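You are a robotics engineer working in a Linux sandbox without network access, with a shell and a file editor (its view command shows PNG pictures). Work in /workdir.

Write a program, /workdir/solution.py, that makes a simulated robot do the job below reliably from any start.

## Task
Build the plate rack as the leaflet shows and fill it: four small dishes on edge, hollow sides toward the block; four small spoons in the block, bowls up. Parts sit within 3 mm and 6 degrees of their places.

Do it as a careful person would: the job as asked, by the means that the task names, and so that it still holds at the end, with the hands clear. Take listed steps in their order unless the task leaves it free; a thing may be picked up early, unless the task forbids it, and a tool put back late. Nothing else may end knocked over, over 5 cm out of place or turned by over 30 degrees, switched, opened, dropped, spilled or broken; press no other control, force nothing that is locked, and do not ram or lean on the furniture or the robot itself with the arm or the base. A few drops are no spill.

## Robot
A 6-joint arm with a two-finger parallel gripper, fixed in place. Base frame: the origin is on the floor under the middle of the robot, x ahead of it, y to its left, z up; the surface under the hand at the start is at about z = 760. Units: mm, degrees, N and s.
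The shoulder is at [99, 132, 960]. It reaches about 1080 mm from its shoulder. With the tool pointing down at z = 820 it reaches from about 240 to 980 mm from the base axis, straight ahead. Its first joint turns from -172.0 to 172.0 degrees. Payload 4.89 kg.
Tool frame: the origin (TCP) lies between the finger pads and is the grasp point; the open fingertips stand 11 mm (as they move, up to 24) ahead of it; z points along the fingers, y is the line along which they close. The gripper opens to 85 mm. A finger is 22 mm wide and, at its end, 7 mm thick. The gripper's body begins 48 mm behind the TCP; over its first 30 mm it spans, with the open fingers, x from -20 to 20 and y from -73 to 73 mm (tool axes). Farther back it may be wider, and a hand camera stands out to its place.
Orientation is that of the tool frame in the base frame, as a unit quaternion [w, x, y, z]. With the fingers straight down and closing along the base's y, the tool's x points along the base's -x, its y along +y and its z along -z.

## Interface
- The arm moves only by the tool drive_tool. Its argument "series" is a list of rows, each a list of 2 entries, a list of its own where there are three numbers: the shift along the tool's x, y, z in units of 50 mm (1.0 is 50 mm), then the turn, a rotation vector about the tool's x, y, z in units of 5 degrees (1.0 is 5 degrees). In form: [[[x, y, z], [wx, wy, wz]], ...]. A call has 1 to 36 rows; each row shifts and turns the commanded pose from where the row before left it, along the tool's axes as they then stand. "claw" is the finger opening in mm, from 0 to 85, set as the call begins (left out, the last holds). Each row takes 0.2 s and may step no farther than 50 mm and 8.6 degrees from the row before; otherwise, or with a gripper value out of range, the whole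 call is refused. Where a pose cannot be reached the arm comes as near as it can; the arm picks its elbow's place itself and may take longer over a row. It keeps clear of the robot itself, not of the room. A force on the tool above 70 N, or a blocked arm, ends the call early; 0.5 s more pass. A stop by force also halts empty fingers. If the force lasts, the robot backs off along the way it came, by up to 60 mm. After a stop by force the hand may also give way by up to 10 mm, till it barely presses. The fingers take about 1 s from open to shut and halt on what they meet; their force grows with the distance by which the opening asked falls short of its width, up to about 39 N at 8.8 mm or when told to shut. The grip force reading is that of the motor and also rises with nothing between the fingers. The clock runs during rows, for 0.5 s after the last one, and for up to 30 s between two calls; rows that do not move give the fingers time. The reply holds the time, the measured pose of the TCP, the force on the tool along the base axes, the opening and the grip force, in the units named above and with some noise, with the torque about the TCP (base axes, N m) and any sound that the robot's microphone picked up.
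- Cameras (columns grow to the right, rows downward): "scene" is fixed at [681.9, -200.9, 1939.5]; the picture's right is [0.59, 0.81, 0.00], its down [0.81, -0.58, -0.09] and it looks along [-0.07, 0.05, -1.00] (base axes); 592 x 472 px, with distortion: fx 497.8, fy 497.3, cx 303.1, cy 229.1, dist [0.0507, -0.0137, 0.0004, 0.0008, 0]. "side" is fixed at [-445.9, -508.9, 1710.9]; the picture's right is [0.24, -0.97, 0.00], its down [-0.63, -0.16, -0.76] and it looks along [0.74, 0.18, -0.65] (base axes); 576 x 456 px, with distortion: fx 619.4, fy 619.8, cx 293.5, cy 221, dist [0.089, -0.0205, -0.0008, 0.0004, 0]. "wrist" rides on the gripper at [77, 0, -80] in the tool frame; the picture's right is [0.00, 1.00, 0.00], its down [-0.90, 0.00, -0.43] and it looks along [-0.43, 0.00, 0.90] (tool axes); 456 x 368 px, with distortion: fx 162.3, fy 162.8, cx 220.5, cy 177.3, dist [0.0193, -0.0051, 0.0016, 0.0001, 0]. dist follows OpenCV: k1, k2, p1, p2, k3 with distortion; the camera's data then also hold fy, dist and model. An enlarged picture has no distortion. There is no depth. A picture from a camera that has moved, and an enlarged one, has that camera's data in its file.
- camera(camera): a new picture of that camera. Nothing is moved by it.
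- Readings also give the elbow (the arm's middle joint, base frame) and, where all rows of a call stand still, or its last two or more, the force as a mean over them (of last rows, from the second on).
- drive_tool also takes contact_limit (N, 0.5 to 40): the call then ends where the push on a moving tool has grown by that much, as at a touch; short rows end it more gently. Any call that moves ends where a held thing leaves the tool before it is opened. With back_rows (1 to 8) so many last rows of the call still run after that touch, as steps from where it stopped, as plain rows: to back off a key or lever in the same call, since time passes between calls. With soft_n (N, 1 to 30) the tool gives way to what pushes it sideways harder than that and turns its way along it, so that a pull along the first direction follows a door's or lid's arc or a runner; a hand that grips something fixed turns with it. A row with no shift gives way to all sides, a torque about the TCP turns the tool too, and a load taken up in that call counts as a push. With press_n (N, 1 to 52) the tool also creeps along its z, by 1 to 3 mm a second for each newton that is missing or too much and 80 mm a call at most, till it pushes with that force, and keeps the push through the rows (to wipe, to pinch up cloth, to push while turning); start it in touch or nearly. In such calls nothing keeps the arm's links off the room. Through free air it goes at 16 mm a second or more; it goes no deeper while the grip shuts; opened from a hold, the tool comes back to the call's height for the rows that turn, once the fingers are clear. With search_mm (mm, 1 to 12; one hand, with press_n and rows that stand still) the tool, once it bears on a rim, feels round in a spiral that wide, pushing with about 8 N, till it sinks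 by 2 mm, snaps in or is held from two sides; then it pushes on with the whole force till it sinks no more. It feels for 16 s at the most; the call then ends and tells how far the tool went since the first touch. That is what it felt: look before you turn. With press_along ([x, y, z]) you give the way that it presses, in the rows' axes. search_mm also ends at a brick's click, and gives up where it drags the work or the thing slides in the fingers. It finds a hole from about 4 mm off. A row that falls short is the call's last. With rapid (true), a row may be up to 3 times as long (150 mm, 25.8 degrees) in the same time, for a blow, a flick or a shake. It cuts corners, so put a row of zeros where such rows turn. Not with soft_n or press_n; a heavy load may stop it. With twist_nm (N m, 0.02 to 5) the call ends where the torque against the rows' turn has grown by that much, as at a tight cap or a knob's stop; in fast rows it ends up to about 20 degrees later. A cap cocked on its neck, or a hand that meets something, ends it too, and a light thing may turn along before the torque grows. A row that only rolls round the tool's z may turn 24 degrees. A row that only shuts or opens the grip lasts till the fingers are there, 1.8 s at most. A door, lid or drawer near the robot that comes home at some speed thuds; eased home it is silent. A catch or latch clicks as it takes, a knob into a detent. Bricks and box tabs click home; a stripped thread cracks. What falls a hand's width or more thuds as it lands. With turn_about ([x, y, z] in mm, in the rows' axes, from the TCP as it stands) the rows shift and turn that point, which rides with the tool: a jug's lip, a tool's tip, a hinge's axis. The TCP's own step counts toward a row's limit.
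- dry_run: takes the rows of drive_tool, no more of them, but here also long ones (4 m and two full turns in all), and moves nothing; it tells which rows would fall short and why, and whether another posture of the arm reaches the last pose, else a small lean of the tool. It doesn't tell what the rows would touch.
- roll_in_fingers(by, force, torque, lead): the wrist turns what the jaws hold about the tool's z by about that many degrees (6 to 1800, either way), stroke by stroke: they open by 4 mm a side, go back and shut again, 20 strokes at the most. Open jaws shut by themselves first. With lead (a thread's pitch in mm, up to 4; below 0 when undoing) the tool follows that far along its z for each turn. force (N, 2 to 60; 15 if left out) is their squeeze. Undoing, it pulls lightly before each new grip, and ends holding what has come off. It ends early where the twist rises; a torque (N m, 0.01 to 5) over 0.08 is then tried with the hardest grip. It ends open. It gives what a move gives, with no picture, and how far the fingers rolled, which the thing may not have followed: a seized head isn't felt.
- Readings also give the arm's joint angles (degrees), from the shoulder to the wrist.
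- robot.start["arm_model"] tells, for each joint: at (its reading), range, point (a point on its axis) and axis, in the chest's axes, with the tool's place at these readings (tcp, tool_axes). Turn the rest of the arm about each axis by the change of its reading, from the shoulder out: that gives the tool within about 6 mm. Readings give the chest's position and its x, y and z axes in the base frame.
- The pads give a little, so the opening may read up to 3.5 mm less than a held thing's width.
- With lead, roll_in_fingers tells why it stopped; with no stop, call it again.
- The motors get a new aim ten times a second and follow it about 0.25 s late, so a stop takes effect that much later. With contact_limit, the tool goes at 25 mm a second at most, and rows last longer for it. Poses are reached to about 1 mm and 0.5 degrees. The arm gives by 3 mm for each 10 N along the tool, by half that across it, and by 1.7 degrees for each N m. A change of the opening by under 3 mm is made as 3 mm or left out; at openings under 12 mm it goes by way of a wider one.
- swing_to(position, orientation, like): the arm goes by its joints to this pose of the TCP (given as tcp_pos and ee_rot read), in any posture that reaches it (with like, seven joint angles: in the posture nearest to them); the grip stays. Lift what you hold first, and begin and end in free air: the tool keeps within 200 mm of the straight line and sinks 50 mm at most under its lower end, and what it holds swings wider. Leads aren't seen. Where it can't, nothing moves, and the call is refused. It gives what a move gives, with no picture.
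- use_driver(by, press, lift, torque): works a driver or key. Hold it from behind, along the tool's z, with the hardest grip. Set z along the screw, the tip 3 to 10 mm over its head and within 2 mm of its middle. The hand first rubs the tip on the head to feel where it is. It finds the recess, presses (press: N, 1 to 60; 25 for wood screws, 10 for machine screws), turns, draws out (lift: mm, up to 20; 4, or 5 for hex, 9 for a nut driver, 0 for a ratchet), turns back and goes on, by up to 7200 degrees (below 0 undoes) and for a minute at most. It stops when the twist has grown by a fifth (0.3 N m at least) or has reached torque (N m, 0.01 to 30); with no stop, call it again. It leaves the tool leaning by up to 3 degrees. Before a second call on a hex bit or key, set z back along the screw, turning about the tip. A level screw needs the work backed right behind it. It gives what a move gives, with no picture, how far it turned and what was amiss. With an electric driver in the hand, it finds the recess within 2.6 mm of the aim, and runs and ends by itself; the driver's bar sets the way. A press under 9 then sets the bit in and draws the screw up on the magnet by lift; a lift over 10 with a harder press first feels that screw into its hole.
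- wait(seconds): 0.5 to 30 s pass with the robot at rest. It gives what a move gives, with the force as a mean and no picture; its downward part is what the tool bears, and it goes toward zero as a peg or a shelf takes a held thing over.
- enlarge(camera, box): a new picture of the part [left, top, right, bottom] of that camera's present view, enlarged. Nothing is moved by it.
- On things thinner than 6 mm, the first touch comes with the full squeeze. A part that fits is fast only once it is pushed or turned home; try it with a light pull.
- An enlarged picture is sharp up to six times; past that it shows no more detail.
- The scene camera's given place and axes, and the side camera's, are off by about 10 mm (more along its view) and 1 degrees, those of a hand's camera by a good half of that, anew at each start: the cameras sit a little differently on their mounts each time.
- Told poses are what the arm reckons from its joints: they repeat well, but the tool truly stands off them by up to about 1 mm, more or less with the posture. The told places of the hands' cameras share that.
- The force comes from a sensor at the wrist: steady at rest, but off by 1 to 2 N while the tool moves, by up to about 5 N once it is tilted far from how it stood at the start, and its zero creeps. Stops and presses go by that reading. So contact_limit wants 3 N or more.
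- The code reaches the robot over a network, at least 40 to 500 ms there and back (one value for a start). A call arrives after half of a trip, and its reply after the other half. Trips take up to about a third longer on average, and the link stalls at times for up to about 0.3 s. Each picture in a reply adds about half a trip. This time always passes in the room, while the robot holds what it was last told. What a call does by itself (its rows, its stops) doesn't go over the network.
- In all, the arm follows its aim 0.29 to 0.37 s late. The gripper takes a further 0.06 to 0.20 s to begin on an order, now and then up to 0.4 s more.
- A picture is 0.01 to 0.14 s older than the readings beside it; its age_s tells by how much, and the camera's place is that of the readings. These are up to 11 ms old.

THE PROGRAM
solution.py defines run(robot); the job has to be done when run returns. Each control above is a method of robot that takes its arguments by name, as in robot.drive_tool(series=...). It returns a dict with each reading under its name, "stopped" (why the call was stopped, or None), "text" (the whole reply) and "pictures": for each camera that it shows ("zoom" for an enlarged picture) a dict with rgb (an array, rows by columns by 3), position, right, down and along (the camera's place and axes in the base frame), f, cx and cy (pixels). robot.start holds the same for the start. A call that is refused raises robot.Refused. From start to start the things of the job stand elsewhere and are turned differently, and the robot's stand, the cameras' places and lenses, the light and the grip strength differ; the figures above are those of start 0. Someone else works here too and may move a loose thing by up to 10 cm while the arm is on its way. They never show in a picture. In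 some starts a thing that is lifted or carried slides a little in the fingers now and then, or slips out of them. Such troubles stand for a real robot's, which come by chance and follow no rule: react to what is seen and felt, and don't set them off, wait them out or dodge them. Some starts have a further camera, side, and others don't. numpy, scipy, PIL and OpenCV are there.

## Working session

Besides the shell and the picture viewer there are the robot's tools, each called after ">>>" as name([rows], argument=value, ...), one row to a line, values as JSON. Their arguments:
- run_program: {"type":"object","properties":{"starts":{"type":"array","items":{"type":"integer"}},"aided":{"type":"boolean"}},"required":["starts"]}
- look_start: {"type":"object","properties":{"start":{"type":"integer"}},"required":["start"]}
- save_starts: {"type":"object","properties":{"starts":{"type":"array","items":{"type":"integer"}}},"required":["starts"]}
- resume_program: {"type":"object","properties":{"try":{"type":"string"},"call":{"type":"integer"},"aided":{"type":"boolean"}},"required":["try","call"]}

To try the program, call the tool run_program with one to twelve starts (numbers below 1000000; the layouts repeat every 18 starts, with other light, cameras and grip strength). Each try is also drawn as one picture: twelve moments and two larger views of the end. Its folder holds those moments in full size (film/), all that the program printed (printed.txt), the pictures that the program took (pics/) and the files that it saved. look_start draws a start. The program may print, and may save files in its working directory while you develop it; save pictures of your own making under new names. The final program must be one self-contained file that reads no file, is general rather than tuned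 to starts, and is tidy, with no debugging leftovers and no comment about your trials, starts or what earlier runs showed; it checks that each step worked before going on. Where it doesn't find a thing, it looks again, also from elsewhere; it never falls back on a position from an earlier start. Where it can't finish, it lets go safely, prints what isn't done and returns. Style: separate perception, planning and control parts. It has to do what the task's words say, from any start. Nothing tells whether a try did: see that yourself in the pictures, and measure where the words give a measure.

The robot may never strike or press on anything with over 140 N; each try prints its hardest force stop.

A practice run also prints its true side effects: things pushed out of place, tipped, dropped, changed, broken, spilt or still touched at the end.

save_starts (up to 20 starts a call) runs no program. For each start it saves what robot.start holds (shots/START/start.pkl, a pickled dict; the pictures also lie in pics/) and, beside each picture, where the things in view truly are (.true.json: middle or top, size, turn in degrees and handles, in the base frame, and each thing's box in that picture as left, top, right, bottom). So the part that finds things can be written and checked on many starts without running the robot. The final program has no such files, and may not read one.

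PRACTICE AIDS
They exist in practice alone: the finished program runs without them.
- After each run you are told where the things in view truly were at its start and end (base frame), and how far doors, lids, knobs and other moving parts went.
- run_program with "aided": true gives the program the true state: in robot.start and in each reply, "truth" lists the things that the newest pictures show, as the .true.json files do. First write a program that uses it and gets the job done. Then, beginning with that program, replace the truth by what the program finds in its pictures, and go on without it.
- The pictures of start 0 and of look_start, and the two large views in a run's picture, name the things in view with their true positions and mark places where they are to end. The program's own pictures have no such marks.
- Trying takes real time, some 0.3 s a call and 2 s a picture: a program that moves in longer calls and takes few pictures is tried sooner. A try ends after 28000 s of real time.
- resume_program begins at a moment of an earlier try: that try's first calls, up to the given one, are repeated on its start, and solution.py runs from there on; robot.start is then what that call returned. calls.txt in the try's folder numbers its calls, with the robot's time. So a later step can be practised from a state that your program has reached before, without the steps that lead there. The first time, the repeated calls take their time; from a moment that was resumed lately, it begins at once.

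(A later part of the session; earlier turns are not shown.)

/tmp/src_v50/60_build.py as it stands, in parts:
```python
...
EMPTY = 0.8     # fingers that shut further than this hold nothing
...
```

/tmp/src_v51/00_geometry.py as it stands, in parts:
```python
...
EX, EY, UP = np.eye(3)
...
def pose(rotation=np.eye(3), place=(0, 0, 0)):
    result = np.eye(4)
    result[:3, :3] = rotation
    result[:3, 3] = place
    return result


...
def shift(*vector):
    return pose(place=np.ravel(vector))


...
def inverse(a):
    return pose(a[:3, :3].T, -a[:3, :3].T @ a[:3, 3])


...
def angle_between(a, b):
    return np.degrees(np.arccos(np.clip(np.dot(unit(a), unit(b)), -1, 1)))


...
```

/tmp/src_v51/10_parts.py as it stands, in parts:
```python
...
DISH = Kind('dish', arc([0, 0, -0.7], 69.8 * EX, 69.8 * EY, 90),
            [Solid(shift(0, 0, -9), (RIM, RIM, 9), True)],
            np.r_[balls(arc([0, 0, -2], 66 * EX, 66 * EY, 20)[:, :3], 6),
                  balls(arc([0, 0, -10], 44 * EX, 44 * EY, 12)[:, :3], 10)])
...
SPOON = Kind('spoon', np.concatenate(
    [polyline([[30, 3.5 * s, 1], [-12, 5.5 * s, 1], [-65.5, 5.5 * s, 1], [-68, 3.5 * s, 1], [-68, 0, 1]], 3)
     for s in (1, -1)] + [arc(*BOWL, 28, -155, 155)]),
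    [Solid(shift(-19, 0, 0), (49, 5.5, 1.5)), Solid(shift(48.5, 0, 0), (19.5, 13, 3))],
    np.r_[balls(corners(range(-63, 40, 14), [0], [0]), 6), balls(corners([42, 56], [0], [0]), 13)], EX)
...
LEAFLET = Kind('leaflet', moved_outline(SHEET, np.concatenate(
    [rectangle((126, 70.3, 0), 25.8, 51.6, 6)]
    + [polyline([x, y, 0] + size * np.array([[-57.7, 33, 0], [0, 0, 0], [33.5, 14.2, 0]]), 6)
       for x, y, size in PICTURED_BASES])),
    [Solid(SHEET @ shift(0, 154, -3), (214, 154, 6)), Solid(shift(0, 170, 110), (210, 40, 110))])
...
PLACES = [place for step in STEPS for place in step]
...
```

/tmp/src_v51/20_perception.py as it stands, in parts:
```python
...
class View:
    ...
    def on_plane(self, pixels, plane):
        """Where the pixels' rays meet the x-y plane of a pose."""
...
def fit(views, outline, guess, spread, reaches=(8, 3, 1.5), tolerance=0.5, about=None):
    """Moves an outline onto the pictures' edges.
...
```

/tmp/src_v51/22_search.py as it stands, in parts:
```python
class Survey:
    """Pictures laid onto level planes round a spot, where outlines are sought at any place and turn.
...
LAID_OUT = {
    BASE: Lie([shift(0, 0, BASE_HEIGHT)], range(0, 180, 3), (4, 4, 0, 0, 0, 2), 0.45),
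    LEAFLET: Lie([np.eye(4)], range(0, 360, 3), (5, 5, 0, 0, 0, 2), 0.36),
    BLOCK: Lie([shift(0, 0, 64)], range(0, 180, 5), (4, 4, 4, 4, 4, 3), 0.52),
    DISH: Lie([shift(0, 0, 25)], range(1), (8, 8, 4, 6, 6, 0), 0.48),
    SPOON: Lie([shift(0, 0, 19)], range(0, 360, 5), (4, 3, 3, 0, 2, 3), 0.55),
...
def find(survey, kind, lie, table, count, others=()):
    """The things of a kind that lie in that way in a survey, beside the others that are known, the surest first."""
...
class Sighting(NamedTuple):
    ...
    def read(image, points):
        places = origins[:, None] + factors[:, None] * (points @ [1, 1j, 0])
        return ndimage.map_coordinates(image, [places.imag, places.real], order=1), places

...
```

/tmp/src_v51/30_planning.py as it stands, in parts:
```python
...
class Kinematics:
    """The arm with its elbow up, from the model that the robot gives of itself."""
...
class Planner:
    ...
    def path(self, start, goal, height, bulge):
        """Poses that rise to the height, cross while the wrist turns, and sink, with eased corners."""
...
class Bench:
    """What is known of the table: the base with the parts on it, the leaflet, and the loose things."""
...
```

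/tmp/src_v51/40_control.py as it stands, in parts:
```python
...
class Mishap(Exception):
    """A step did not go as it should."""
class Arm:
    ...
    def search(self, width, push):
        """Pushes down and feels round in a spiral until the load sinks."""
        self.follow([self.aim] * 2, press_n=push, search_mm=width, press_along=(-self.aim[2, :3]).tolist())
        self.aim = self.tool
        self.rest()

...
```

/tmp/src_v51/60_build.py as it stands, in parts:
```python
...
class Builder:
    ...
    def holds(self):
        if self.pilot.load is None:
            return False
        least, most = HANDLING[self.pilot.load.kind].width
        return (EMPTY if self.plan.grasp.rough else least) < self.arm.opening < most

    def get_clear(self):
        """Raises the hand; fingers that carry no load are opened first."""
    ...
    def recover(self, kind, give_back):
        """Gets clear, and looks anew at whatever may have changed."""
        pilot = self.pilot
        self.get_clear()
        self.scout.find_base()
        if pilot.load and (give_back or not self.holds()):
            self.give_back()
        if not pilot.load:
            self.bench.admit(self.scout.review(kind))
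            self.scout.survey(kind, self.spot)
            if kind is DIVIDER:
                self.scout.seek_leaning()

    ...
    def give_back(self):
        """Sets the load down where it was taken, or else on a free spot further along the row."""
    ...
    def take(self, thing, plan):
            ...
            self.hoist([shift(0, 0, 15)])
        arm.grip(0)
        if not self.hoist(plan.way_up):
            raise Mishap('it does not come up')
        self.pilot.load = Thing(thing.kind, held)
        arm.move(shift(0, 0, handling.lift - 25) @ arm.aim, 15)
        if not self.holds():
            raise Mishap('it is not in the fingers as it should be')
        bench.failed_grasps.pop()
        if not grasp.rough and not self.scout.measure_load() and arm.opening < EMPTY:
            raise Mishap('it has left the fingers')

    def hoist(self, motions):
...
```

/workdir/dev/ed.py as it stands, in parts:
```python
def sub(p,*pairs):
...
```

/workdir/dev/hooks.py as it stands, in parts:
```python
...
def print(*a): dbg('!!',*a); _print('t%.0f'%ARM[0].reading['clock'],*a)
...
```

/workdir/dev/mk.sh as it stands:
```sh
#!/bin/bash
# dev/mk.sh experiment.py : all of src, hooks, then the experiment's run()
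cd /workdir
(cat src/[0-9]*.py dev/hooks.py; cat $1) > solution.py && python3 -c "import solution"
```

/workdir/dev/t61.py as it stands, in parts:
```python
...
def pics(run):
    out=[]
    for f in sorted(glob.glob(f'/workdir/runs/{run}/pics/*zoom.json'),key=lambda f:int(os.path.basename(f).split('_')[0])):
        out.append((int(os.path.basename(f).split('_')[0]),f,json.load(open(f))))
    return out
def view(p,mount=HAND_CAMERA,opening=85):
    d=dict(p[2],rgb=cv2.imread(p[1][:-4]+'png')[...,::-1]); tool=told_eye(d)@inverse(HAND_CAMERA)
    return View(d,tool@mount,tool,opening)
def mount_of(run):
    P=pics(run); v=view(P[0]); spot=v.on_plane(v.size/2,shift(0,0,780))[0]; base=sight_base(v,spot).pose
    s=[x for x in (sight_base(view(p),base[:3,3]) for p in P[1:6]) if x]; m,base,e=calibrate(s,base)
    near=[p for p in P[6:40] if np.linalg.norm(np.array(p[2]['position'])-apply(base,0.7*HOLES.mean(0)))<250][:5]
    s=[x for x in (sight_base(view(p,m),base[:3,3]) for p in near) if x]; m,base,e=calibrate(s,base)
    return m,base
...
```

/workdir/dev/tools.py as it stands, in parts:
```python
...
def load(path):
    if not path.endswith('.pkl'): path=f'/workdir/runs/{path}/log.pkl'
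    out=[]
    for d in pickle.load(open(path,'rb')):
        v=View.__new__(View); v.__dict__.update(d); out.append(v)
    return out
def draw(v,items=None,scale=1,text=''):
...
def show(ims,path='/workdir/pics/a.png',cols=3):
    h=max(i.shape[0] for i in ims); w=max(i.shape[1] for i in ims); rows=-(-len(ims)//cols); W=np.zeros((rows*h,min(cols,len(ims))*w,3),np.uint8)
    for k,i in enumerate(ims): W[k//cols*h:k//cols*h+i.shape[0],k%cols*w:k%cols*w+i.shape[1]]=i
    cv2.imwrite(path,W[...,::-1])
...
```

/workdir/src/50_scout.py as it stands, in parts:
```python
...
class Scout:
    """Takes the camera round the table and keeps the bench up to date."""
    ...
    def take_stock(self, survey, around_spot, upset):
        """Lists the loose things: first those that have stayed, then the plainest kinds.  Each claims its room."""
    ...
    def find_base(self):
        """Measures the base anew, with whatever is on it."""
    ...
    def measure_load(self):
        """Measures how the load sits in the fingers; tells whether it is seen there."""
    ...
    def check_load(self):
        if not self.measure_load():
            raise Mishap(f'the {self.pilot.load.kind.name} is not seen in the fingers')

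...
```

```bash
cd /workdir && sed -n 120,200p dev/hooks.py; cat dev/d.sh; cat dev/none.py; grep -n -A6 '== take' runs/053_start24/debug.txt | head -40; cat runs/054_start114/pics/878_zoom.json; nproc
```

```text
    RNG.seed(str(robot.start['tcp_pos'])+str(DROPS))
    if RESUME:
        c=pickle.loads(zlib.decompress(base64.b64decode(RESUME))); CALLS[0]=c['call']
        def kin(self,start): self.__dict__.update(c['kin']); self.stand=[Solid(*s) for s in self.stand]
        Kinematics.__init__=kin; Scout.begin=lambda self:None
        _b=Builder.build; _r=Builder.bring; todo=[c['what']=='recover']
        def build(self): restore(self,c); _b(self)
        def bring(self,place):
            if todo[0]: todo[0]=False; raise Mishap('resumed')
            _r(self,place)
        Builder.build=build; Builder.bring=bring
    if ONLY: PLACES[:]=[p for p in PLACES if p.kind.name in ONLY]
    if SKIP:
        _c=Builder.build
        def build2(self):
            while True:
                try: return _c(self)
                except Mishap as m:
                    if 'could not be set' not in str(m) or 'divider' in str(m) or 'block' in str(m): raise
                    print('SKIP',m); self.give_up(); self.pilot.load=None; PLACES.remove(self.bench.next_place()); Scout.begin=lambda self:None
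        Builder.build=build2
    try: _run(Counting(robot))
    finally: save_log()
_fl=fit_held
def fit_held(view,kind,where,play):
    r=_fl(view,kind,where,play); E=inverse(where)@r.pose; p=apply(inverse(where)@view.tool,[0,0,18]); dbg('  load [%d] q%.2f'%(view.index,r.quality),apply(E,p)-p,rotation_vector(E))
    view.fits[:]=[(held_outline(kind,r.pose,view),r.pose,r.quality)]; return r
_search=Arm.search
def search(self,*a): p=self.tool[:3,3]; _search(self,*a); dbg('  search',self.tool[:3,3]-p)
Arm.search=search
_print=print
def print(*a): dbg('!!',*a); _print('t%.0f'%ARM[0].reading['clock'],*a)
_stands=fit_standing; QS=[]
def fit_standing(views,place,base):
    r=_stands(views,place,base); QS.append(r); return r
_review=Scout.review
def review(self,kind):
    n=len(LOG); was=''.join('x' if p in self.bench.built else '-' for p in PLACES if p.kind is kind); del QS[:]; r=_review(self,kind)
    dbg('  review',kind.name,list(range(n,len(LOG))),was,*['%.2f'%q.quality for q in QS])
    for v in LOG[n:]: v.fits[:]=[(kind.outline,q.pose,q.quality) for q in QS]
    return r
Scout.review=review
_measure=measure
def measure(views,thing):
    r=_measure(views,thing); E=inverse(thing.pose)@r.pose
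    for v in views: v.fits[:]=[(thing.kind.outline,r.pose,r.quality)]
    dbg('  fit inspect',thing.kind.name+'*'*thing.fallen,[v.index for v in views],'q%.2f n%d'%(r.quality,r.shown),E[:3,3].round(),rotation_vector(E).round(),r.pose[:3,3].round(),'tilt %.0f'%angle_between(r.pose[:3,2],UP)); return r
_survey=Scout.survey
def survey(self,upset=None,spot=None):
    TRUTH.clear(); _survey(self,upset,spot)
    if upset and TRUTH:
        known=[p.points.mean(0) for p in self.bench.rack() if p.kind is upset]
        dbg('  truth',' '.join('(%d,%d,%d) tilt %d'%(*t['centre'],t['tilt']) for t in TRUTH.values() if t['name'] in('wire divider','spoon block','small steel dish','small steel spoon') and t['name'].endswith(upset.name) and all(np.hypot(*(k-t['centre'])[:2])>14 for k in known)))
Scout.survey=survey
_reaches=Pilot.reaches
def reaches(self,goal):
    r=_reaches(self,goal)
    if not r: dbg('  unreachable',goal[:3,3],goal[:3,2])
    return r
Pilot.reaches=reaches
_leaning=fit_leaning; LEANS=[]
def fit_leaning(views,support,table):
    r=_leaning(views,support,table); LEANS.append(r)
    for v in views: v.fits[:]=[(WIRES,r.pose,r.quality)] if r.quality>=max(x.quality for x in LEANS) else v.fits
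    dbg('  leaning',[v.index for v in views],'q%.2f'%r.quality,apply(r.pose,[0,0,-62.3]).round(),'tilt %.0f'%angle_between(r.pose[:3,2],UP)); return r
_side=Scout.side_views
def side_views(*a): del LEANS[:]; return _side(*a)
Scout.side_views=side_views
d () 
{ 
    grep -v "dry run\|no route overlook" runs/$1/debug.txt | awk -v a=$2 -v b=$3 '{t=substr($1,2)+0} t>=a&&t<=b' | cut -c1-${4:-200}
}

6:t220 == take divider w 20.5  merit 21 direct z [ 0.    0.41 -0.91] at [ 0. -3.  6.]
7-t222   fit confirm divider [29] q0.56 n59 [ 0.08  0.   -0.04] [ 0.11 -0.18 -0.04]
8-t228   creep True [0.4  0.1  0.51] F [0.4, -0.3, 1.0]
9-t231 grip 0 [ 358.2 -419.9  900.7] F [0.72, -0.49, 0.91] w 5.5 g 24.7  
10-t236   load [30] q0.59 [0.25 0.12 0.17] [-0.08 -0.1  -0.06]
11-t236 == deliver divider w 5.5 
12-t244   fit fit_rack 208 [31] q0.74 n200 [0.64 0.17 0.  ] [ 0.    0.   -0.01]
--
24:t321 == take divider w 16.0  merit 22 direct z [ 0.    0.41 -0.91] at [ 0. -7. 16.]
25-t322   fit confirm divider [41] q0.60 n62 [-0.54  0.31  0.18] [0.01 0.01 0.06]
26-t331   creep True [-0.37 -0.2  -0.24] F [-0.5, -0.2, 0.9]
27-t335 grip 0 [ 337.1 -439.4  910.8] F [0.36, -0.04, 0.69] w 6.0 g 24.8  
28-t339   load [42] q0.63 [-1.27 -0.05 -0.21] [ 0.29 -0.76 -0.02]
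29-t352   creep True [-0.8  -0.41  0.47] F [-0.3, -0.8, -0.3]
30-t352 !! drop d 8
--
66:t688 == take divider w 16.5  merit 17 direct z [ 0.    0.41 -0.91] at [ 0. -7. 16.]
67-t690   fit confirm divider [83] q0.61 n64 [-0.48  0.59  0.15] [0.24 0.03 0.01]
68-t700   creep True [ 0.55 -0.5  -0.2 ] F [-0.2, -0.8, 0.1]
69-t703 grip 0 [ 315.2 -467.2  923.3] F [-0.14, -0.75, -0.12] w 6.0 g 24.2  
70-t708   load [84] q0.49 [-0.61 -0.01  0.2 ] [0.56 0.47 0.12]
71-t708 == deliver divider w 6.0 
72-t717   fit fit_rack 192 [85] q0.75 n187 [ 0.01 -0.45  0.  ] [0.   0.   0.05]
--
84:t793 == take divider w 20.0  merit 14 direct z [ 0.    0.41 -0.91] at [ 0. -3.  6.]
85-t794   fit confirm divider [95] q0.59 n58 [ 0.02  0.   -0.11] [ 0.15 -0.11  0.01]
86-t807   creep True [-0.11 -0.22  1.04] F [0.1, -0.5, -0.1]
87-t810 grip 0 [ 308.4 -469.6  901.2] F [0.3, -0.23, 0.12] w 5.5 g 24.2  
88-t815   load [96] q0.64 [-0.11  0.11  0.37] [-0.23  0.31  0.05]
89-t815 == deliver divider w 5.5 
90-t824   fit fit_rack 176 [97] q0.63 n167 [ 0.12 -0.03  0.  ] [ 0.    0.   -0.05]
--
102:t900 == take divider w 20.0  merit 17 direct z [ 0.    0.41 -0.91] at [ 0. -3.  6.]
103-t902   fit confirm divider [107] q0.60 n58 [ 0.11 -0.17 -0.1 ] [ 0.02 -0.06  0.13]
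104-t908   creep True [-0.3   0.2   0.65] F [-0.5, 0.1, 0.6]
105-t911 grip 0 [ 288.3 -488.9  901.3] F [0.15, 0.13, 0.06] w 5.5 g 24.0  
106-t916   load [108] q0.67 [ 0.31 -0.02  0.08] [-0.18  0.3   0.06]
107-t916 == deliver divider w 5.5 
108-t924   fit fit_rack 160 [109] q0.75 n149 [-0.13 -0.08  0.  ] [ 0.    0.   -0.01]
--
{"position": [845.3, 79.4, 945.3], "right": [-0.0615, 0.6733, -0.7368], "down": [0.8597, 0.4108, 0.3036], "along": [0.5071, -0.6147, -0.6041], "f": 215.6, "cx": 222.4, "cy": 172.4, "age_s": 0.082}2
```

```bash
cd /workdir && python3 - <<'E'
import glob,re
qs=[]
for f in sorted(glob.glob('runs/05[123]*/debug.txt')):
    L=open(f).read().split('\n')
    for i,l in enumerate(L):
        if ' grip 0 ' in l:
            for m in L[i+1:i+3]:
                if ' load [' in m:
                    q=float(re.search(r'q(\d\.\d+)',m).group(1)); qs.append(q)
                    if q<0.35: print(f,m,'|',[x[:60] for x in L[i+2:i+12] if 'load' in x or '!!' in x])
import numpy as np; print(len(qs),np.percentile(qs,[1,5,20,50]))
E
ls /tmp/*.pkl /tmp/src_v4* -d | head -40; ls /workdir /workdir/dev | head -150 | tr '\n' ' '
```

```text
runs/053_start32/debug.txt t1211   load [160] q0.32 [-0.07  0.12 -0.29] [-0.66  0.28 -0.12] | ['t1220   load [162] q0.53 [-0.82  0.16 -0.27] [ 0.02  0.36 -0', 't1237   fit load_stays 75 [163] q0.57 n43 [-0.26  0.    0.05']
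207 [0.3936 0.48   0.56   0.63  ]
/tmp/dishloads.pkl
/tmp/src_v41
/tmp/src_v44
/tmp/src_v48
/tmp/src_v49
/workdir: dev mont.py pics runs shots solution.py src start0 tab.py  /workdir/dev: ba.py body10.py body11.py cal3.pkl cases.py d.sh e1.py e10.py e11.py e12.py e13.py e14.py e15.py e2.py e3.py e4.py e5.py e54.py e55.py e56.py e57.py e6.py e7.py e8.py e9.py ed.py embed.py feas.py fit.py he0.npy head.py hooks.py kin.py lib0.py lib1.py mk.sh mkset.py none.py ortho.py resume.py seq.py t1.py t10.py t11.py t12.py t13.py t14.py t15.py t16.py t17.py t18.py t19.py t2.py t20.py t21.py t22.py t23.py t24.py t25.py t26.py t27.py t28.py t29.py t3.py t30.py t31.py t32.py t33.py t34.py t35.py t36.py t37.py t38.py t39.py t4.py t40.py t41.py t42.py t43.py t44.py t45.py t46.py t47.py t48.py t49.py t5.py t50.py t51.py t52.py t53.py t54.py t55.py t56.py t57.py t58.py t6.py t60.py t61.py t62.py t7.py t8.py t9.py tools.py x1.py x10.py x2.py x3.py x4.py x5.py x6.py x7.py x8.py x9.py 
```

```bash
cd /workdir && python3 - <<'E'
import glob,os
P=sorted(int(os.path.basename(f).split('_')[0]) for f in glob.glob('runs/054_start114/pics/*zoom.json'))
C=[l.split() for l in open('runs/054_start114/calls.txt')]
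E=[(int(c[0]),c[1]) for c in C if c[3]=='enlarge']
print(len(P),len(E))
print([(p,e) for p,e in zip(P,E) if 800<p<900])
E
cat dev/seq.py; grep -n "" runs/054_start114/calls.txt | sed -n '905,1020p' | cut -d: -f2 | awk '{printf "%s %s %s; ", $1,$2,substr($4,1,3)}'
```

```text
499 499
[(804, (750, '1044.3')), (815, (761, '1063.0')), (819, (765, '1071.9')), (821, (767, '1073.1')), (846, (791, '1109.3')), (851, (796, '1127.1')), (856, (801, '1142.6')), (860, (805, '1146.7')), (867, (811, '1157.6')), (878, (822, '1175.9')), (882, (826, '1185.3')), (884, (828, '1186.4')), (890, (834, '1193.0')), (894, (838, '1197.6')), (898, (842, '1202.1'))]
"""dev/seq.py RUN t0 t1 [width] : montage of a try's own pictures"""
import sys,glob,cv2,numpy as np,os
run,t0,t1=sys.argv[1],float(sys.argv[2]),float(sys.argv[3]); w=int(sys.argv[4]) if len(sys.argv)>4 else 260
T={int(l.split()[0]):float(l.split()[1]) for l in open(f'/workdir/runs/{run}/calls.txt') if l.split()[0].isdigit()}
ims=[]
for f in sorted(glob.glob(f'/workdir/runs/{run}/pics/*zoom.png'),key=lambda f:int(os.path.basename(f).split('_')[0])):
    n=int(os.path.basename(f).split('_')[0])
    if t0<=T.get(n,-1)<=t1:
        im=cv2.imread(f); s=w/max(im.shape[:2]); im=cv2.resize(im,None,fx=s,fy=s,interpolation=cv2.INTER_AREA)
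        c=np.zeros((int(w*.85),w,3),np.uint8); im=im[:c.shape[0]]; c[:im.shape[0],:im.shape[1]]=im; cv2.putText(c,f'{n} t{T[n]:.0f}',(3,14),0,.45,(0,255,255),1,cv2.LINE_AA); ims.append(c)
cols=1560//w; ims+=[ims[0]*0]*(-len(ims)%cols)
cv2.imwrite('/workdir/pics/a.png',np.vstack([np.hstack(ims[i:i+cols]) for i in range(0,len(ims),cols)])); print(len(ims))
905 1274.4 dri; 906 1275.3 dri; 907 1275.5 dry; 908 1278.2 dri; 909 1279.1 dri; 910 1279.2 enl; 911 1279.4 dry; 912 1281.7 dri; 913 1282.6 dri; 914 1282.7 enl; 915 1282.9 dry; 916 1285.2 dri; 917 1286.1 dri; 918 1286.2 enl; 919 1287.8 dry; 920 1290.3 dri; 921 1291.2 dri; 922 1291.3 enl; 923 1291.5 dry; 924 1294.8 dri; 925 1295.7 dri; 926 1295.8 enl; 927 1296.2 dry; 928 1302.7 dri; 929 1303.6 dri; 930 1303.7 enl; 931 1305.9 dry; 932 1313.8 dri; 933 1317.2 dri; 934 1318.1 dri; 935 1318.2 enl; 936 1319.9 dry; 937 1327.8 dri; 938 1330.9 dri; 939 1331.8 dri; 940 1331.9 enl; 941 1332.1 dry; 942 1334.4 dri; 943 1335.3 dri; 944 1335.4 enl; 945 1335.6 dry; 946 1337.9 dri; 947 1338.8 dri; 948 1339.0 enl; 949 1339.1 dry; 950 1341.4 dri; 951 1342.3 dri; 952 1342.5 enl; 953 1342.7 dry; 954 1345.0 dri; 955 1345.8 dri; 956 1346.0 enl; 957 1346.2 dry; 958 1348.5 dri; 959 1349.4 dri; 960 1349.5 enl; 961 1349.7 dry; 962 1352.0 dri; 963 1352.9 dri; 964 1353.0 enl; 965 1353.2 dry; 966 1355.9 dri; 967 1357.0 dri; 968 1357.1 enl; 969 1357.3 dry; 970 1359.6 dri; 971 1360.5 dri; 972 1360.6 enl; 973 1360.8 dry; 974 1363.1 dri; 975 1364.0 dri; 976 1364.1 enl; 977 1364.3 dry; 978 1366.6 dri; 979 1367.5 dri; 980 1367.6 enl; 981 1367.8 dry; 982 1370.1 dri; 983 1371.0 dri; 984 1371.1 enl; 985 1371.3 dry; 986 1373.6 dri; 987 1374.5 dri; 988 1374.6 enl; 989 1374.8 dry; 990 1377.1 dri; 991 1378.0 dri; 992 1378.1 enl; 993 1388.3 dry; 994 1395.0 dri; 995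 1396.1 dri; 996 1396.2 enl; 997 1396.4 dry; 998 1398.9 dri; 999 1399.8 dri; 1000 1400.0 enl; 1001 1400.2 dry; 1002 1402.5 dri; 1003 1403.3 dri; 1004 1403.5 enl; 1005 1403.7 dry; 1006 1406.3 dri; 1007 1407.2 dri; 1008 1407.4 enl; 1009 1407.8 dry; 1010 1415.7 dri; 1011 1416.6 dri; 1012 1416.7 enl; 1013 1416.9 dry; 1014 1419.3 dri; 1015 1420.3 dri; 1016 1420.4 enl; 1017 1420.5 dry; 1018 1422.7 dri; 1019 1423.6 dri; 1020 1423.7 enl; 
```

>>> save_starts(starts=[114])

```text
shots/114: start.pkl, pics/000_scene.true.json, pics/000_wrist.true.json, pics/000_side.true.json
```

```bash
cd /workdir && cat > dev/t63.py <<'E'
exec(open('/workdir/dev/tools.py').read().split("if __name__")[0])
src=open('/workdir/dev/t61.py').read().split('\n',1)[1].split("\nif __name__")[0]; exec(src)
run=sys.argv[1]; P={p[0]:p for p in pics(run)}
ims=[draw(view(P[int(n)]),[],1.2,n) for n in sys.argv[2:]]
show(ims,cols=3)
E
python3 dev/t63.py 054_start114 793 799 804 856 860 867 2>&1 | tail -1 ; ls runs/054_start114/pics | grep zoom.png | sort -n | awk -F_ '$1>770 && $1<880{printf "%s ",$1}'; sed -n '735,823p' runs/054_start114/calls.txt | awk '{printf "%s %s %s; ", $1,$2,substr($4,1,3)}'
```

```text
KeyError: 793
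784 789 794 798 804 815 819 821 846 851 856 860 867 878 735 1022.6 dri; 736 1022.8 enl; 737 1024.4 dry; 738 1032.3 dri; 739 1034.4 dri; 740 1035.3 dri; 741 1035.4 enl; 742 1035.6 dry; 743 1038.5 dri; 744 1039.4 dri; 745 1039.5 enl; 746 1040.0 dry; 747 1040.2 dry; 748 1043.3 dri; 749 1044.2 dri; 750 1044.3 enl; 751 1045.5 dri; 752 1048.2 dri; 753 1049.1 dri; 754 1054.8 dri; 755 1055.8 dri; 756 1057.5 dri; 757 1058.3 dri; 758 1060.2 dri; 759 1062.0 dri; 760 1062.8 dri; 761 1063.0 enl; 762 1063.2 dry; 763 1070.9 dri; 764 1071.8 dri; 765 1071.9 enl; 766 1073.0 dri; 767 1073.1 enl; 768 1074.2 dri; 769 1075.2 dri; 770 1077.8 dri; 771 1078.7 dri; 772 1080.2 dri; 773 1081.1 dri; 774 1088.0 dri; 775 1089.0 dri; 776 1090.1 dri; 777 1091.1 dri; 778 1092.0 dri; 779 1092.9 dri; 780 1093.8 dri; 781 1094.8 dri; 782 1095.7 dri; 783 1097.5 dri; 784 1098.5 dri; 785 1099.5 dri; 786 1100.5 dri; 787 1102.2 dri; 788 1102.4 dry; 789 1108.3 dri; 790 1109.2 dri; 791 1109.3 enl; 792 1111.7 dry; 793 1119.6 dri; 794 1126.1 dri; 795 1127.0 dri; 796 1127.1 enl; 797 1129.5 dry; 798 1137.5 dri; 799 1141.6 dri; 800 1142.5 dri; 801 1142.6 enl; 802 1142.8 dry; 803 1145.7 dri; 804 1146.6 dri; 805 1146.7 enl; 806 1147.1 dry; 807 1147.8 dry; 808 1155.7 dri; 809 1156.6 dri; 810 1157.5 dri; 811 1157.6 enl; 812 1158.8 dri; 813 1161.5 dri; 814 1162.4 dri; 815 1168.2 dri; 816 1169.1 dri; 817 1170.4 dri; 818 1171.3 dri; 819 1173.2 dri; 820 1174.9 dri; 821 1175.8 dri; 822 1175.9 enl; 823 1176.5 dry; 
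```

```bash
cd /workdir && python3 dev/t63.py 054_start114 794 798 804 856 860 867
```

```text
(no output)
```

View /workdir/pics/a.png

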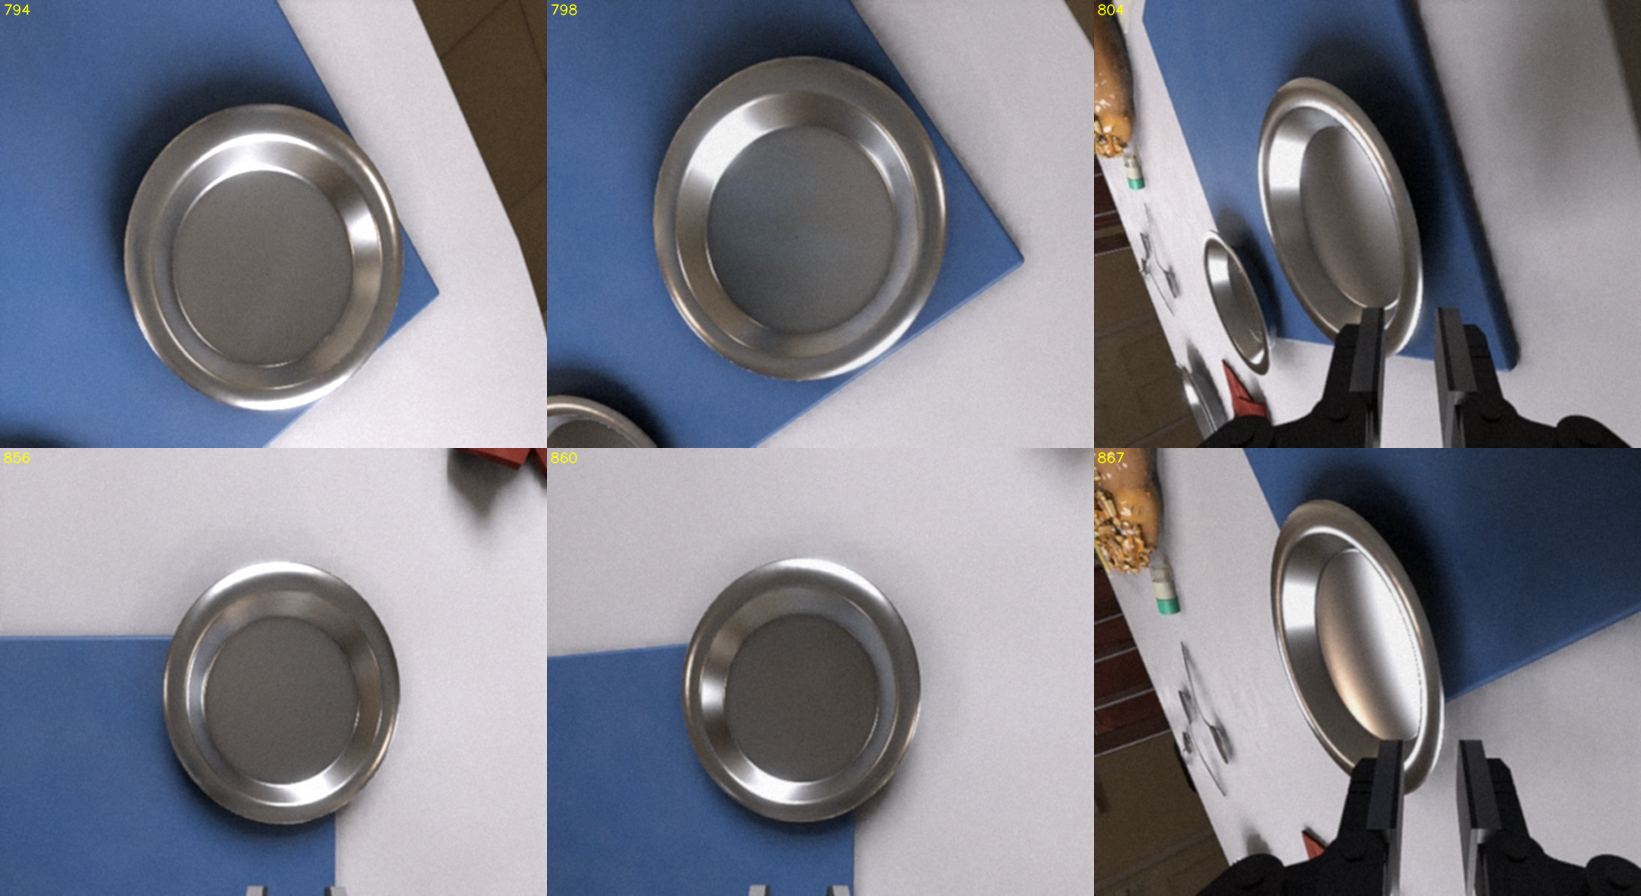

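```bash
cd /workdir && cat dev/ed.py && python3 - <<'E'
import sys; sys.path.insert(0,'dev')
from ed import sub
sub('src/60_build.py',
('''        """Gets clear, and looks anew at whatever may have changed."""
        pilot = self.pilot
        self.get_clear()
        self.scout.find_base()
        if pilot.load and (give_back or not self.holds()):
            self.give_back()
''','''        """Gets clear, and looks anew at whatever may have changed.  A badly held load is not carried round for that."""
        pilot = self.pilot
        self.get_clear()
        if pilot.load and not (self.holds() and (self.plan.grasp.rough or self.scout.measure_load())):
            self.give_back()
        self.scout.find_base()
        if pilot.load and give_back:
            self.give_back()
'''),
('''        bench.failed_grasps.pop()
        if not grasp.rough and not self.scout.measure_load() and arm.opening < EMPTY:
            raise Mishap('it has left the fingers')
''','''        if not grasp.rough:
            self.scout.check_load()
        bench.failed_grasps.pop()
'''))
sub('src/50_scout.py',("""            raise Mishap(f'the {self.pilot.load.kind.name} is not seen in the fingers')""","""            raise Mishap('it is not seen to sit well in the fingers')"""))
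E
cat > dev/t64.py <<'E'
exec(open('/workdir/dev/tools.py').read().split("if __name__")[0])
src=open('/workdir/dev/t61.py').read().split('\n',1)[1].split("\nif __name__")[0]; exec(src)
run='054_start114'; m,base=mount_of(run); P=pics(run); D={p[0]:p for p in P}
start=pickle.load(open('/workdir/shots/114/start.pkl','rb')); k=Kinematics(start)
views=[view(p,m) for p in P[6:40] if p[2]['position'][2]>base[2,3]+380][:16]; print(len(views))
e=Bench(); e.base=base; e.table=base[2,3]-20
e.leaflet=find(Survey(views,base[:3,3],400),LEAFLET,LAID_OUT[LEAFLET],e.table,5)[0].pose
S=Scout.__new__(Scout); S.bench=e; S.take_stock(Survey(views,base[:3,3],720),None,None)
print([(t.kind.name,t.pose[:3,3].round()) for t in e.loose])
vac=[t for t in e.loose if t.kind is not SPOON]; sp=[t for t in e.loose if t.kind is SPOON]
near=[view(D[n],m,20) for n in (856,860)]
g=shift(np.mean([v.on_plane(v.size/2,shift(0,0,e.table+25))[0] for v in near],0)); r=fit(near,DISH.outline,g,(20,20,6,6,6,0),(30,10,3,1.5)); print(r.quality,r.pose[:3,3],angle_between(r.pose[:3,2],UP),e.table)
pack=lambda t:(t.kind.name,t.pose,None if t.lie is None else t.lie is LAID_OUT.get(t.kind),t.quality)
c=dict(call=796,what='pick',clock=0,kin={a:([tuple(s) for s in x] if a=='stand' else x) for a,x in k.__dict__.items()},mount=m,table=e.table,base=base,leaflet=e.leaflet,built=list(range(9)),
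  loose=[pack(t) for t in sp]+[('dish',r.pose,True,0.7)],vacated=[pack(t) for t in vac],row=e.row,phantoms=[],failed=[],load=None,origin=None,spot=None,plan=None)
R=pickle.load(open('/tmp/dishloads.pkl','rb')); held=[x for x in [x for x in R if x and x[0][0]==run][0] if x[1]==878][0][5]
tool=view(D[867],m).tool@shift(0,0,40)
c2=dict(c,call=821,what='recover',loose=[pack(t) for t in sp],load=('dish',held,None,0.0),origin=tool@held,spot=r.pose[:3,3],failed=[tool],plan=(0,(inverse(r.pose)@tool,held,16,0),[],PLACES[9].pose,True))
os.makedirs('/workdir/runs/made114',exist_ok=True); pickle.dump([c,c2],open('/workdir/runs/made114/checkpoints.pkl','wb'))
E
python3 dev/t64.py && cp runs/054_start114/calls.txt runs/made114/ && cat > dev/e58.py <<'E'
ONLY=None
E
python3 dev/resume.py made114 1
```

```text
def sub(p,*pairs):
    p='/workdir/'+p; s=open(p).read()
    for a,b in pairs:
        if isinstance(a,tuple):
            i=s.index(a[0]); j=s.index(a[1],i) if a[1] else len(s); s=s[:i]+b+s[j:]
        else:
            assert s.count(a)==1,(p,a,s.count(a)); s=s.replace(a,b)
    open(p,'w').write(s)
14
[('block', array([ 344., -240.,  819.])), ('dish', array([647., -44., 786.])), ('dish', array([ 797., -207.,  785.])), ('dish', array([764.,  73., 787.])), ('dish', array([939., -47., 784.])), ('spoon', array([ 212., -501.,  780.])), ('spoon', array([ 167., -546.,  780.])), ('spoon', array([ 144., -569.,  780.])), ('spoon', array([ 189., -523.,  780.])), ('divider', array([ 265., -513.,  895.])), ('divider', array([ 310., -468.,  895.])), ('divider', array([ 334., -444.,  895.])), ('divider', array([ 355., -422.,  895.])), ('divider', array([ 290., -488.,  896.]))]
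0.7249432837409445 [936.64 -47.2  786.78] 0.7290438942254862 760.5829214845596
820 1174.9 s drive_tool
821 1175.8 s drive_tool
822 1175.9 s enlarge
call 821 recover clock 0
```

>>> resume_program(try="054_start114", call=821)

```text
start 114: the program ran to its end; ended at 1986 s after 577 calls; force stops 0; side effects: none; picture: runs/056_start114/film.png
truly, at the start (base frame, mm): plate rack base middle [509.0, -269.0, 776.0], turned -135.0 degrees; wire divider middle [358.0, -420.0, 833.0], turned -135.0 degrees; wire divider middle [336.0, -442.0, 833.0], turned -135.0 degrees; wire divider middle [313.0, -465.0, 833.0], turned -135.0 degrees; wire divider middle [290.0, -487.0, 833.0], turned -135.0 degrees; wire divider middle [268.0, -510.0, 833.0], turned -135.0 degrees; small steel dish middle [765.0, 74.0, 777.0], turned 45.0 degrees; small steel dish middle [648.0, -44.0, 777.0], turned 45.0 degrees; small steel dish middle [938.0, -47.0, 777.0], turned 80.0 degrees; small steel dish middle [798.0, -208.0, 777.0], turned -124.0 degrees; spoon block middle [344.0, -240.0, 790.0], turned 110.0 degrees; small steel spoon middle [212.0, -499.0, 778.0], turned -135.0 degrees; small steel spoon middle [190.0, -522.0, 778.0], turned -135.0 degrees; small steel spoon middle [167.0, -545.0, 778.0], turned -135.0 degrees; small steel spoon middle [144.0, -567.0, 778.0], turned -135.0 degrees; small blue board middle [244.0, -477.0, 771.0], turned -135.0 degrees
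truly, at the end (base frame, mm): plate rack base middle [509.0, -269.0, 776.0], turned -136.0 degrees; wire divider middle [601.0, -179.0, 831.0], turned -136.0 degrees; wire divider middle [580.0, -200.0, 831.0], turned -136.0 degrees; wire divider middle [558.0, -221.0, 831.0], turned -136.0 degrees; wire divider middle [537.0, -242.0, 831.0], turned -136.0 degrees; wire divider middle [513.0, -265.0, 831.0], turned -136.0 degrees; small steel dish middle [570.0, -208.0, 849.0], turned -44.0 degrees; small steel dish middle [527.0, -249.0, 850.0], turned -43.0 degrees; small steel dish middle [591.0, -186.0, 850.0], turned -44.0 degrees; small steel dish middle [549.0, -229.0, 849.0], turned 140.0 degrees; spoon block middle [445.0, -331.0, 810.0], turned 44.0 degrees; small steel spoon middle [477.0, -365.0, 864.0], turned -136.0 degrees; small steel spoon middle [459.0, -344.0, 864.0], turned -136.0 degrees; small steel spoon middle [436.0, -323.0, 864.0], turned -136.0 degrees; small steel spoon middle [413.0, -298.0, 864.0], turned -136.0 degrees; plate rack leaflet middle [590.0, -449.0, 893.0], turned -135.0 degrees
t1176 Dish: resumed.
t1379 Dish: it is not seen to sit well in the fingers.
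```

```bash
cd /workdir && ls runs | tail -3 && source dev/d.sh && d 056_start114 1170 1560 170 | head -90
```

```text
054_start122
056_start114
made114
t1176 !! Dish: resumed.
t1176 == recover dish w 2.4 #0
t1182   load [0] q0.01 [-0.02 -0.04  0.05] [0.08 0.08 0.48]
t1196   creep True [0.08 0.8  2.15] F [0.3, -1.6, -0.6]
t1198 grip 12.5 [928.3  30.2 800.5] F [0.2, -1.84, -0.77] w 12.8 g 0.1  
t1221   fit fit_rack 256 [4] q0.59 n256 [-0.1  -0.07  0.  ] [ 0.    0.   -0.07]
t1221   fit fit_rack 256 [5] q0.53 n256 [-0.68 -0.34  0.  ] [0. 0. 0.]
t1244   review dish [6, 7] xxx- 0.61 0.58 0.58 0.22
t1303   stock 8s spo 0.73(190,-523,779) spo 0.72(168,-546,779) spo 0.71(145,-568,780) spo 0.71(213,-500,779) dis 0.67(938,-55,783) dis* 0.49(826,-171,827)
t1303 == pick dish w 85.2 #1
t1330   fit inspect dish* [22, 23, 24, 25] q0.30 n354 [0. 4. 8.] [-0.  8. -0.] [ 835. -174.  831.] tilt 74
t1347   fit inspect dish [26, 27] q0.68 n180 [-2. -0.  3.] [-0.  1. -0.] [936. -56. 787.] tilt 1
t1358 == take dish w 15.9  merit 14 direct z [ 0.5  -0.55 -0.67] at [-52.  57.  11.]
t1359   fit confirm dish [28] q0.91 n75 [ 0.67  1.25 -0.29] [-0.38  0.04 -0.  ]
t1366   creep True [ 0.87 -0.34 -0.23] F [-2.1, -0.5, -1.6]
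t1373 grip 7.5 [884.8   1.5 797.4] F [-2.0, -1.29, 0.92] w 11.2 g 5.9  
t1375 grip 0 [884.7   2.1 797.3] F [-2.49, -0.51, 1.55] w 10.4 g 17.6  
t1379   load [29] q0.00 [-0.01 -0.01 -0.02] [-0.01 -0.01  0.15]
t1379 !! Dish: it is not seen to sit well in the fingers.
t1379 == recover dish w 2.4 #2
t1385   load [30] q0.00 [-0.   -0.01  0.01] [0.   0.01 0.1 ]
t1401   creep True [0.3 0.3 1.5] F [-3.1, 0.7, 3.2]
t1404 grip 12.5 [885.    1.2 798.6] F [-2.16, -1.05, -1.21] w 12.8 g 0.0  
t1428   fit fit_rack 256 [34] q0.59 n256 [-0.24 -0.15  0.  ] [ 0.    0.   -0.02]
t1428   fit fit_rack 256 [35] q0.53 n256 [-0.39 -0.48  0.  ] [0.   0.   0.06]
t1450   review dish [36, 37] xxx- 0.61 0.59 0.57 0.19
t1510   stock 8s spo 0.73(190,-523,779) spo 0.73(168,-545,779) spo 0.72(213,-500,779) spo 0.72(145,-568,779) dis* 0.67(943,-65,783) dis* 0.50(831,76,826)
t1510 == pick dish w 85.2 #3
t1537   fit inspect dish* [52, 53, 54, 55] q0.32 n353 [ 1.  0. 10.] [0. 9. 0.] [838.  83. 830.] tilt 73
t1559   fit inspect dish* [56, 57, 58, 59] q0.71 n360 [-2.  1.  3.] [0. 1. 0.] [941. -65. 787.] tilt 0
```

```bash
cd /workdir && source dev/d.sh && d 056_start114 1559 1640 170 | head -30; python3 dev/tools.py 056_start114 1.3 0 28 29 30 60 61
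```

```text
t1559   fit inspect dish* [56, 57, 58, 59] q0.71 n360 [-2.  1.  3.] [0. 1. 0.] [941. -65. 787.] tilt 0
t1566 == take dish w 16.4  merit 14 direct z [ 0.6  -0.44 -0.67] at [-62.  45.  11.]
t1567   fit confirm dish [60] q0.91 n75 [ 0.16  0.59 -0.02] [-0.26 -0.17 -0.  ]
t1576   creep True [ 0.06  0.12 -0.08] F [-3.0, -0.5, -1.5]
t1578 grip 7.5 [878.4 -19.5 797.9] F [-3.51, -0.37, 1.21] w 10.0 g 5.8  
t1580 grip 0 [878.1 -19.1 798. ] F [-3.88, -0.38, 1.28] w 9.6 g 20.6  
t1585   load [61] q0.64 [-0.04 -0.07  0.27] [0.3  0.47 0.97]
t1585 == deliver dish w 2.0 
t1595   fit fit_rack 256 [62] q0.59 n256 [0.05 0.3  0.  ] [0.   0.   0.04]
t1596   load [63] q0.77 [-0.01 -0.02  0.15] [0.05 0.15 0.22]
t1598   creep True [-0.1   0.02 -0.31] F [-0.2, 0.3, -1.5]
t1602   creep True [ 0.2  -0.08  0.19] F [-0.1, 0.3, -0.8]
t1604   creep True [ 0.11  0.25 -0.61] F [0.0, 0.1, -0.9]
t1612   creep True [ 1.05 -0.6  -1.01] F [-0.2, 0.2, -0.7]
t1614   creep True [ 0.99 -0.5  -0.71] F [-0.3, 0.1, -1.3]
t1622   creep True [ 0.39 -0.3   5.39] F [-0.1, -0.4, -0.4]
t1622 == release dish w 2.0 
t1624 grip 12.5 [ 585.2 -197.   935.9] F [-0.43, -0.07, -0.43] w 12.8 g 0.2  
```

View /workdir/pics/a.png

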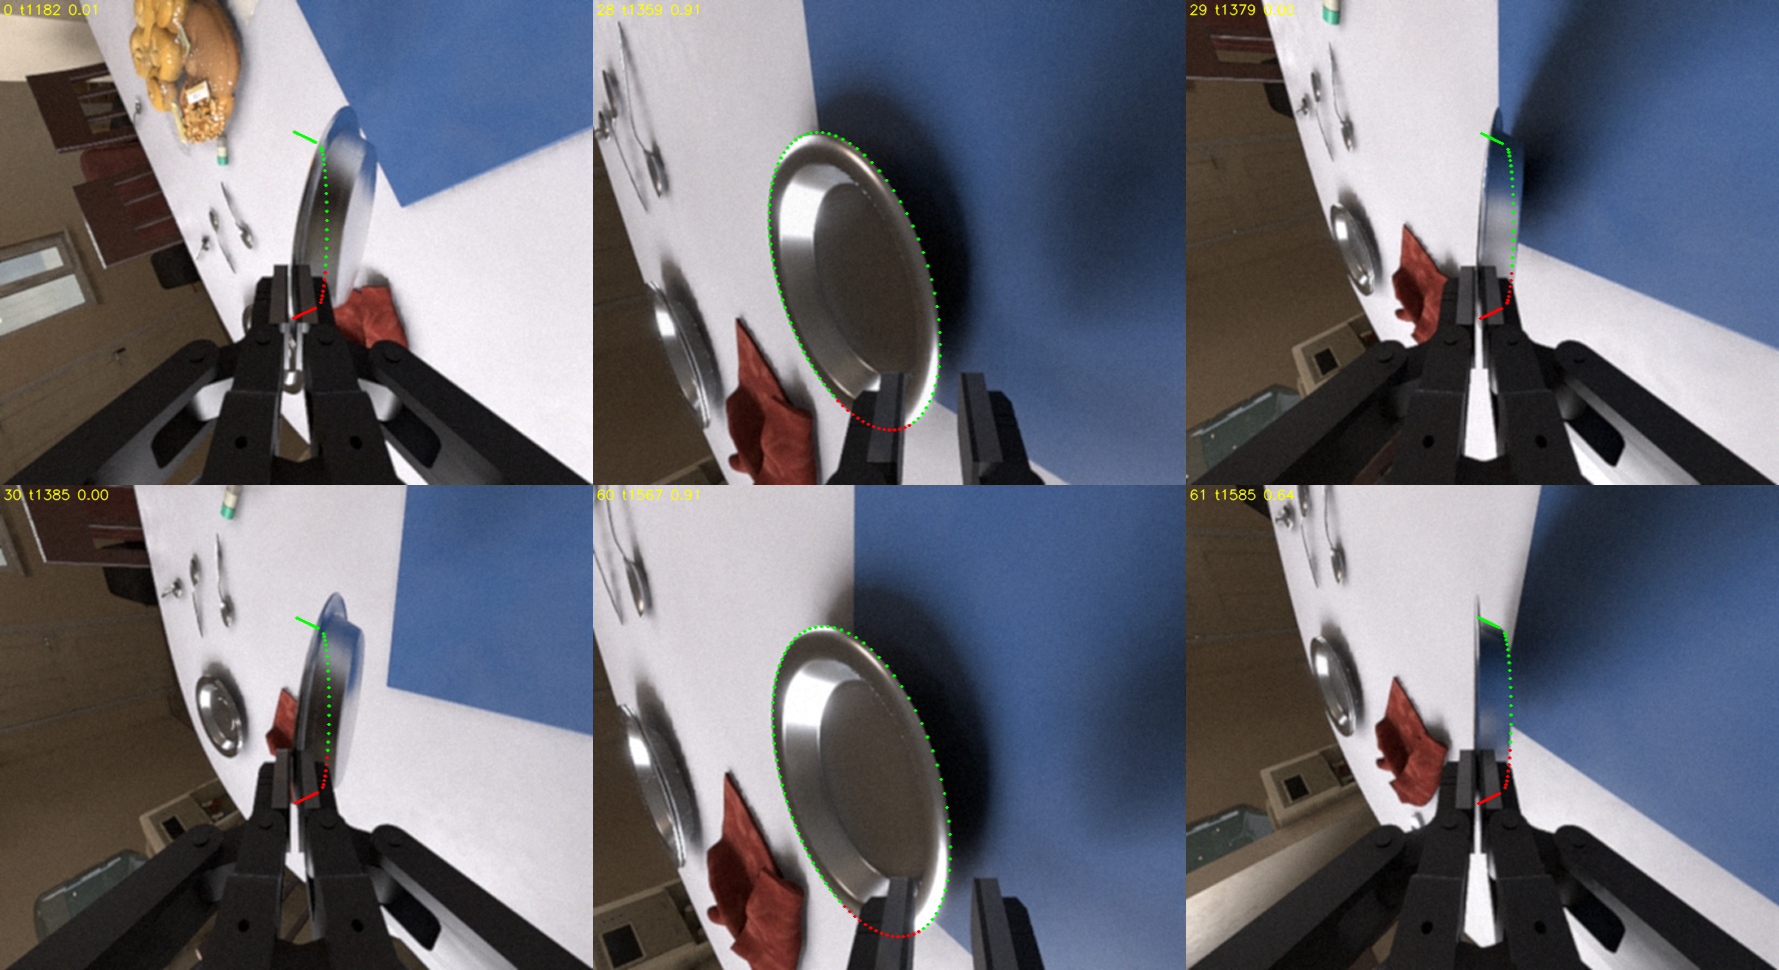

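```bash
cd /workdir && rm -rf runs/051_* runs/052_* runs/050_* && rm -rf /tmp/src_v52 && cp -r src /tmp/src_v52 && dev/mk.sh dev/none.py
```

```text
(no output)
```

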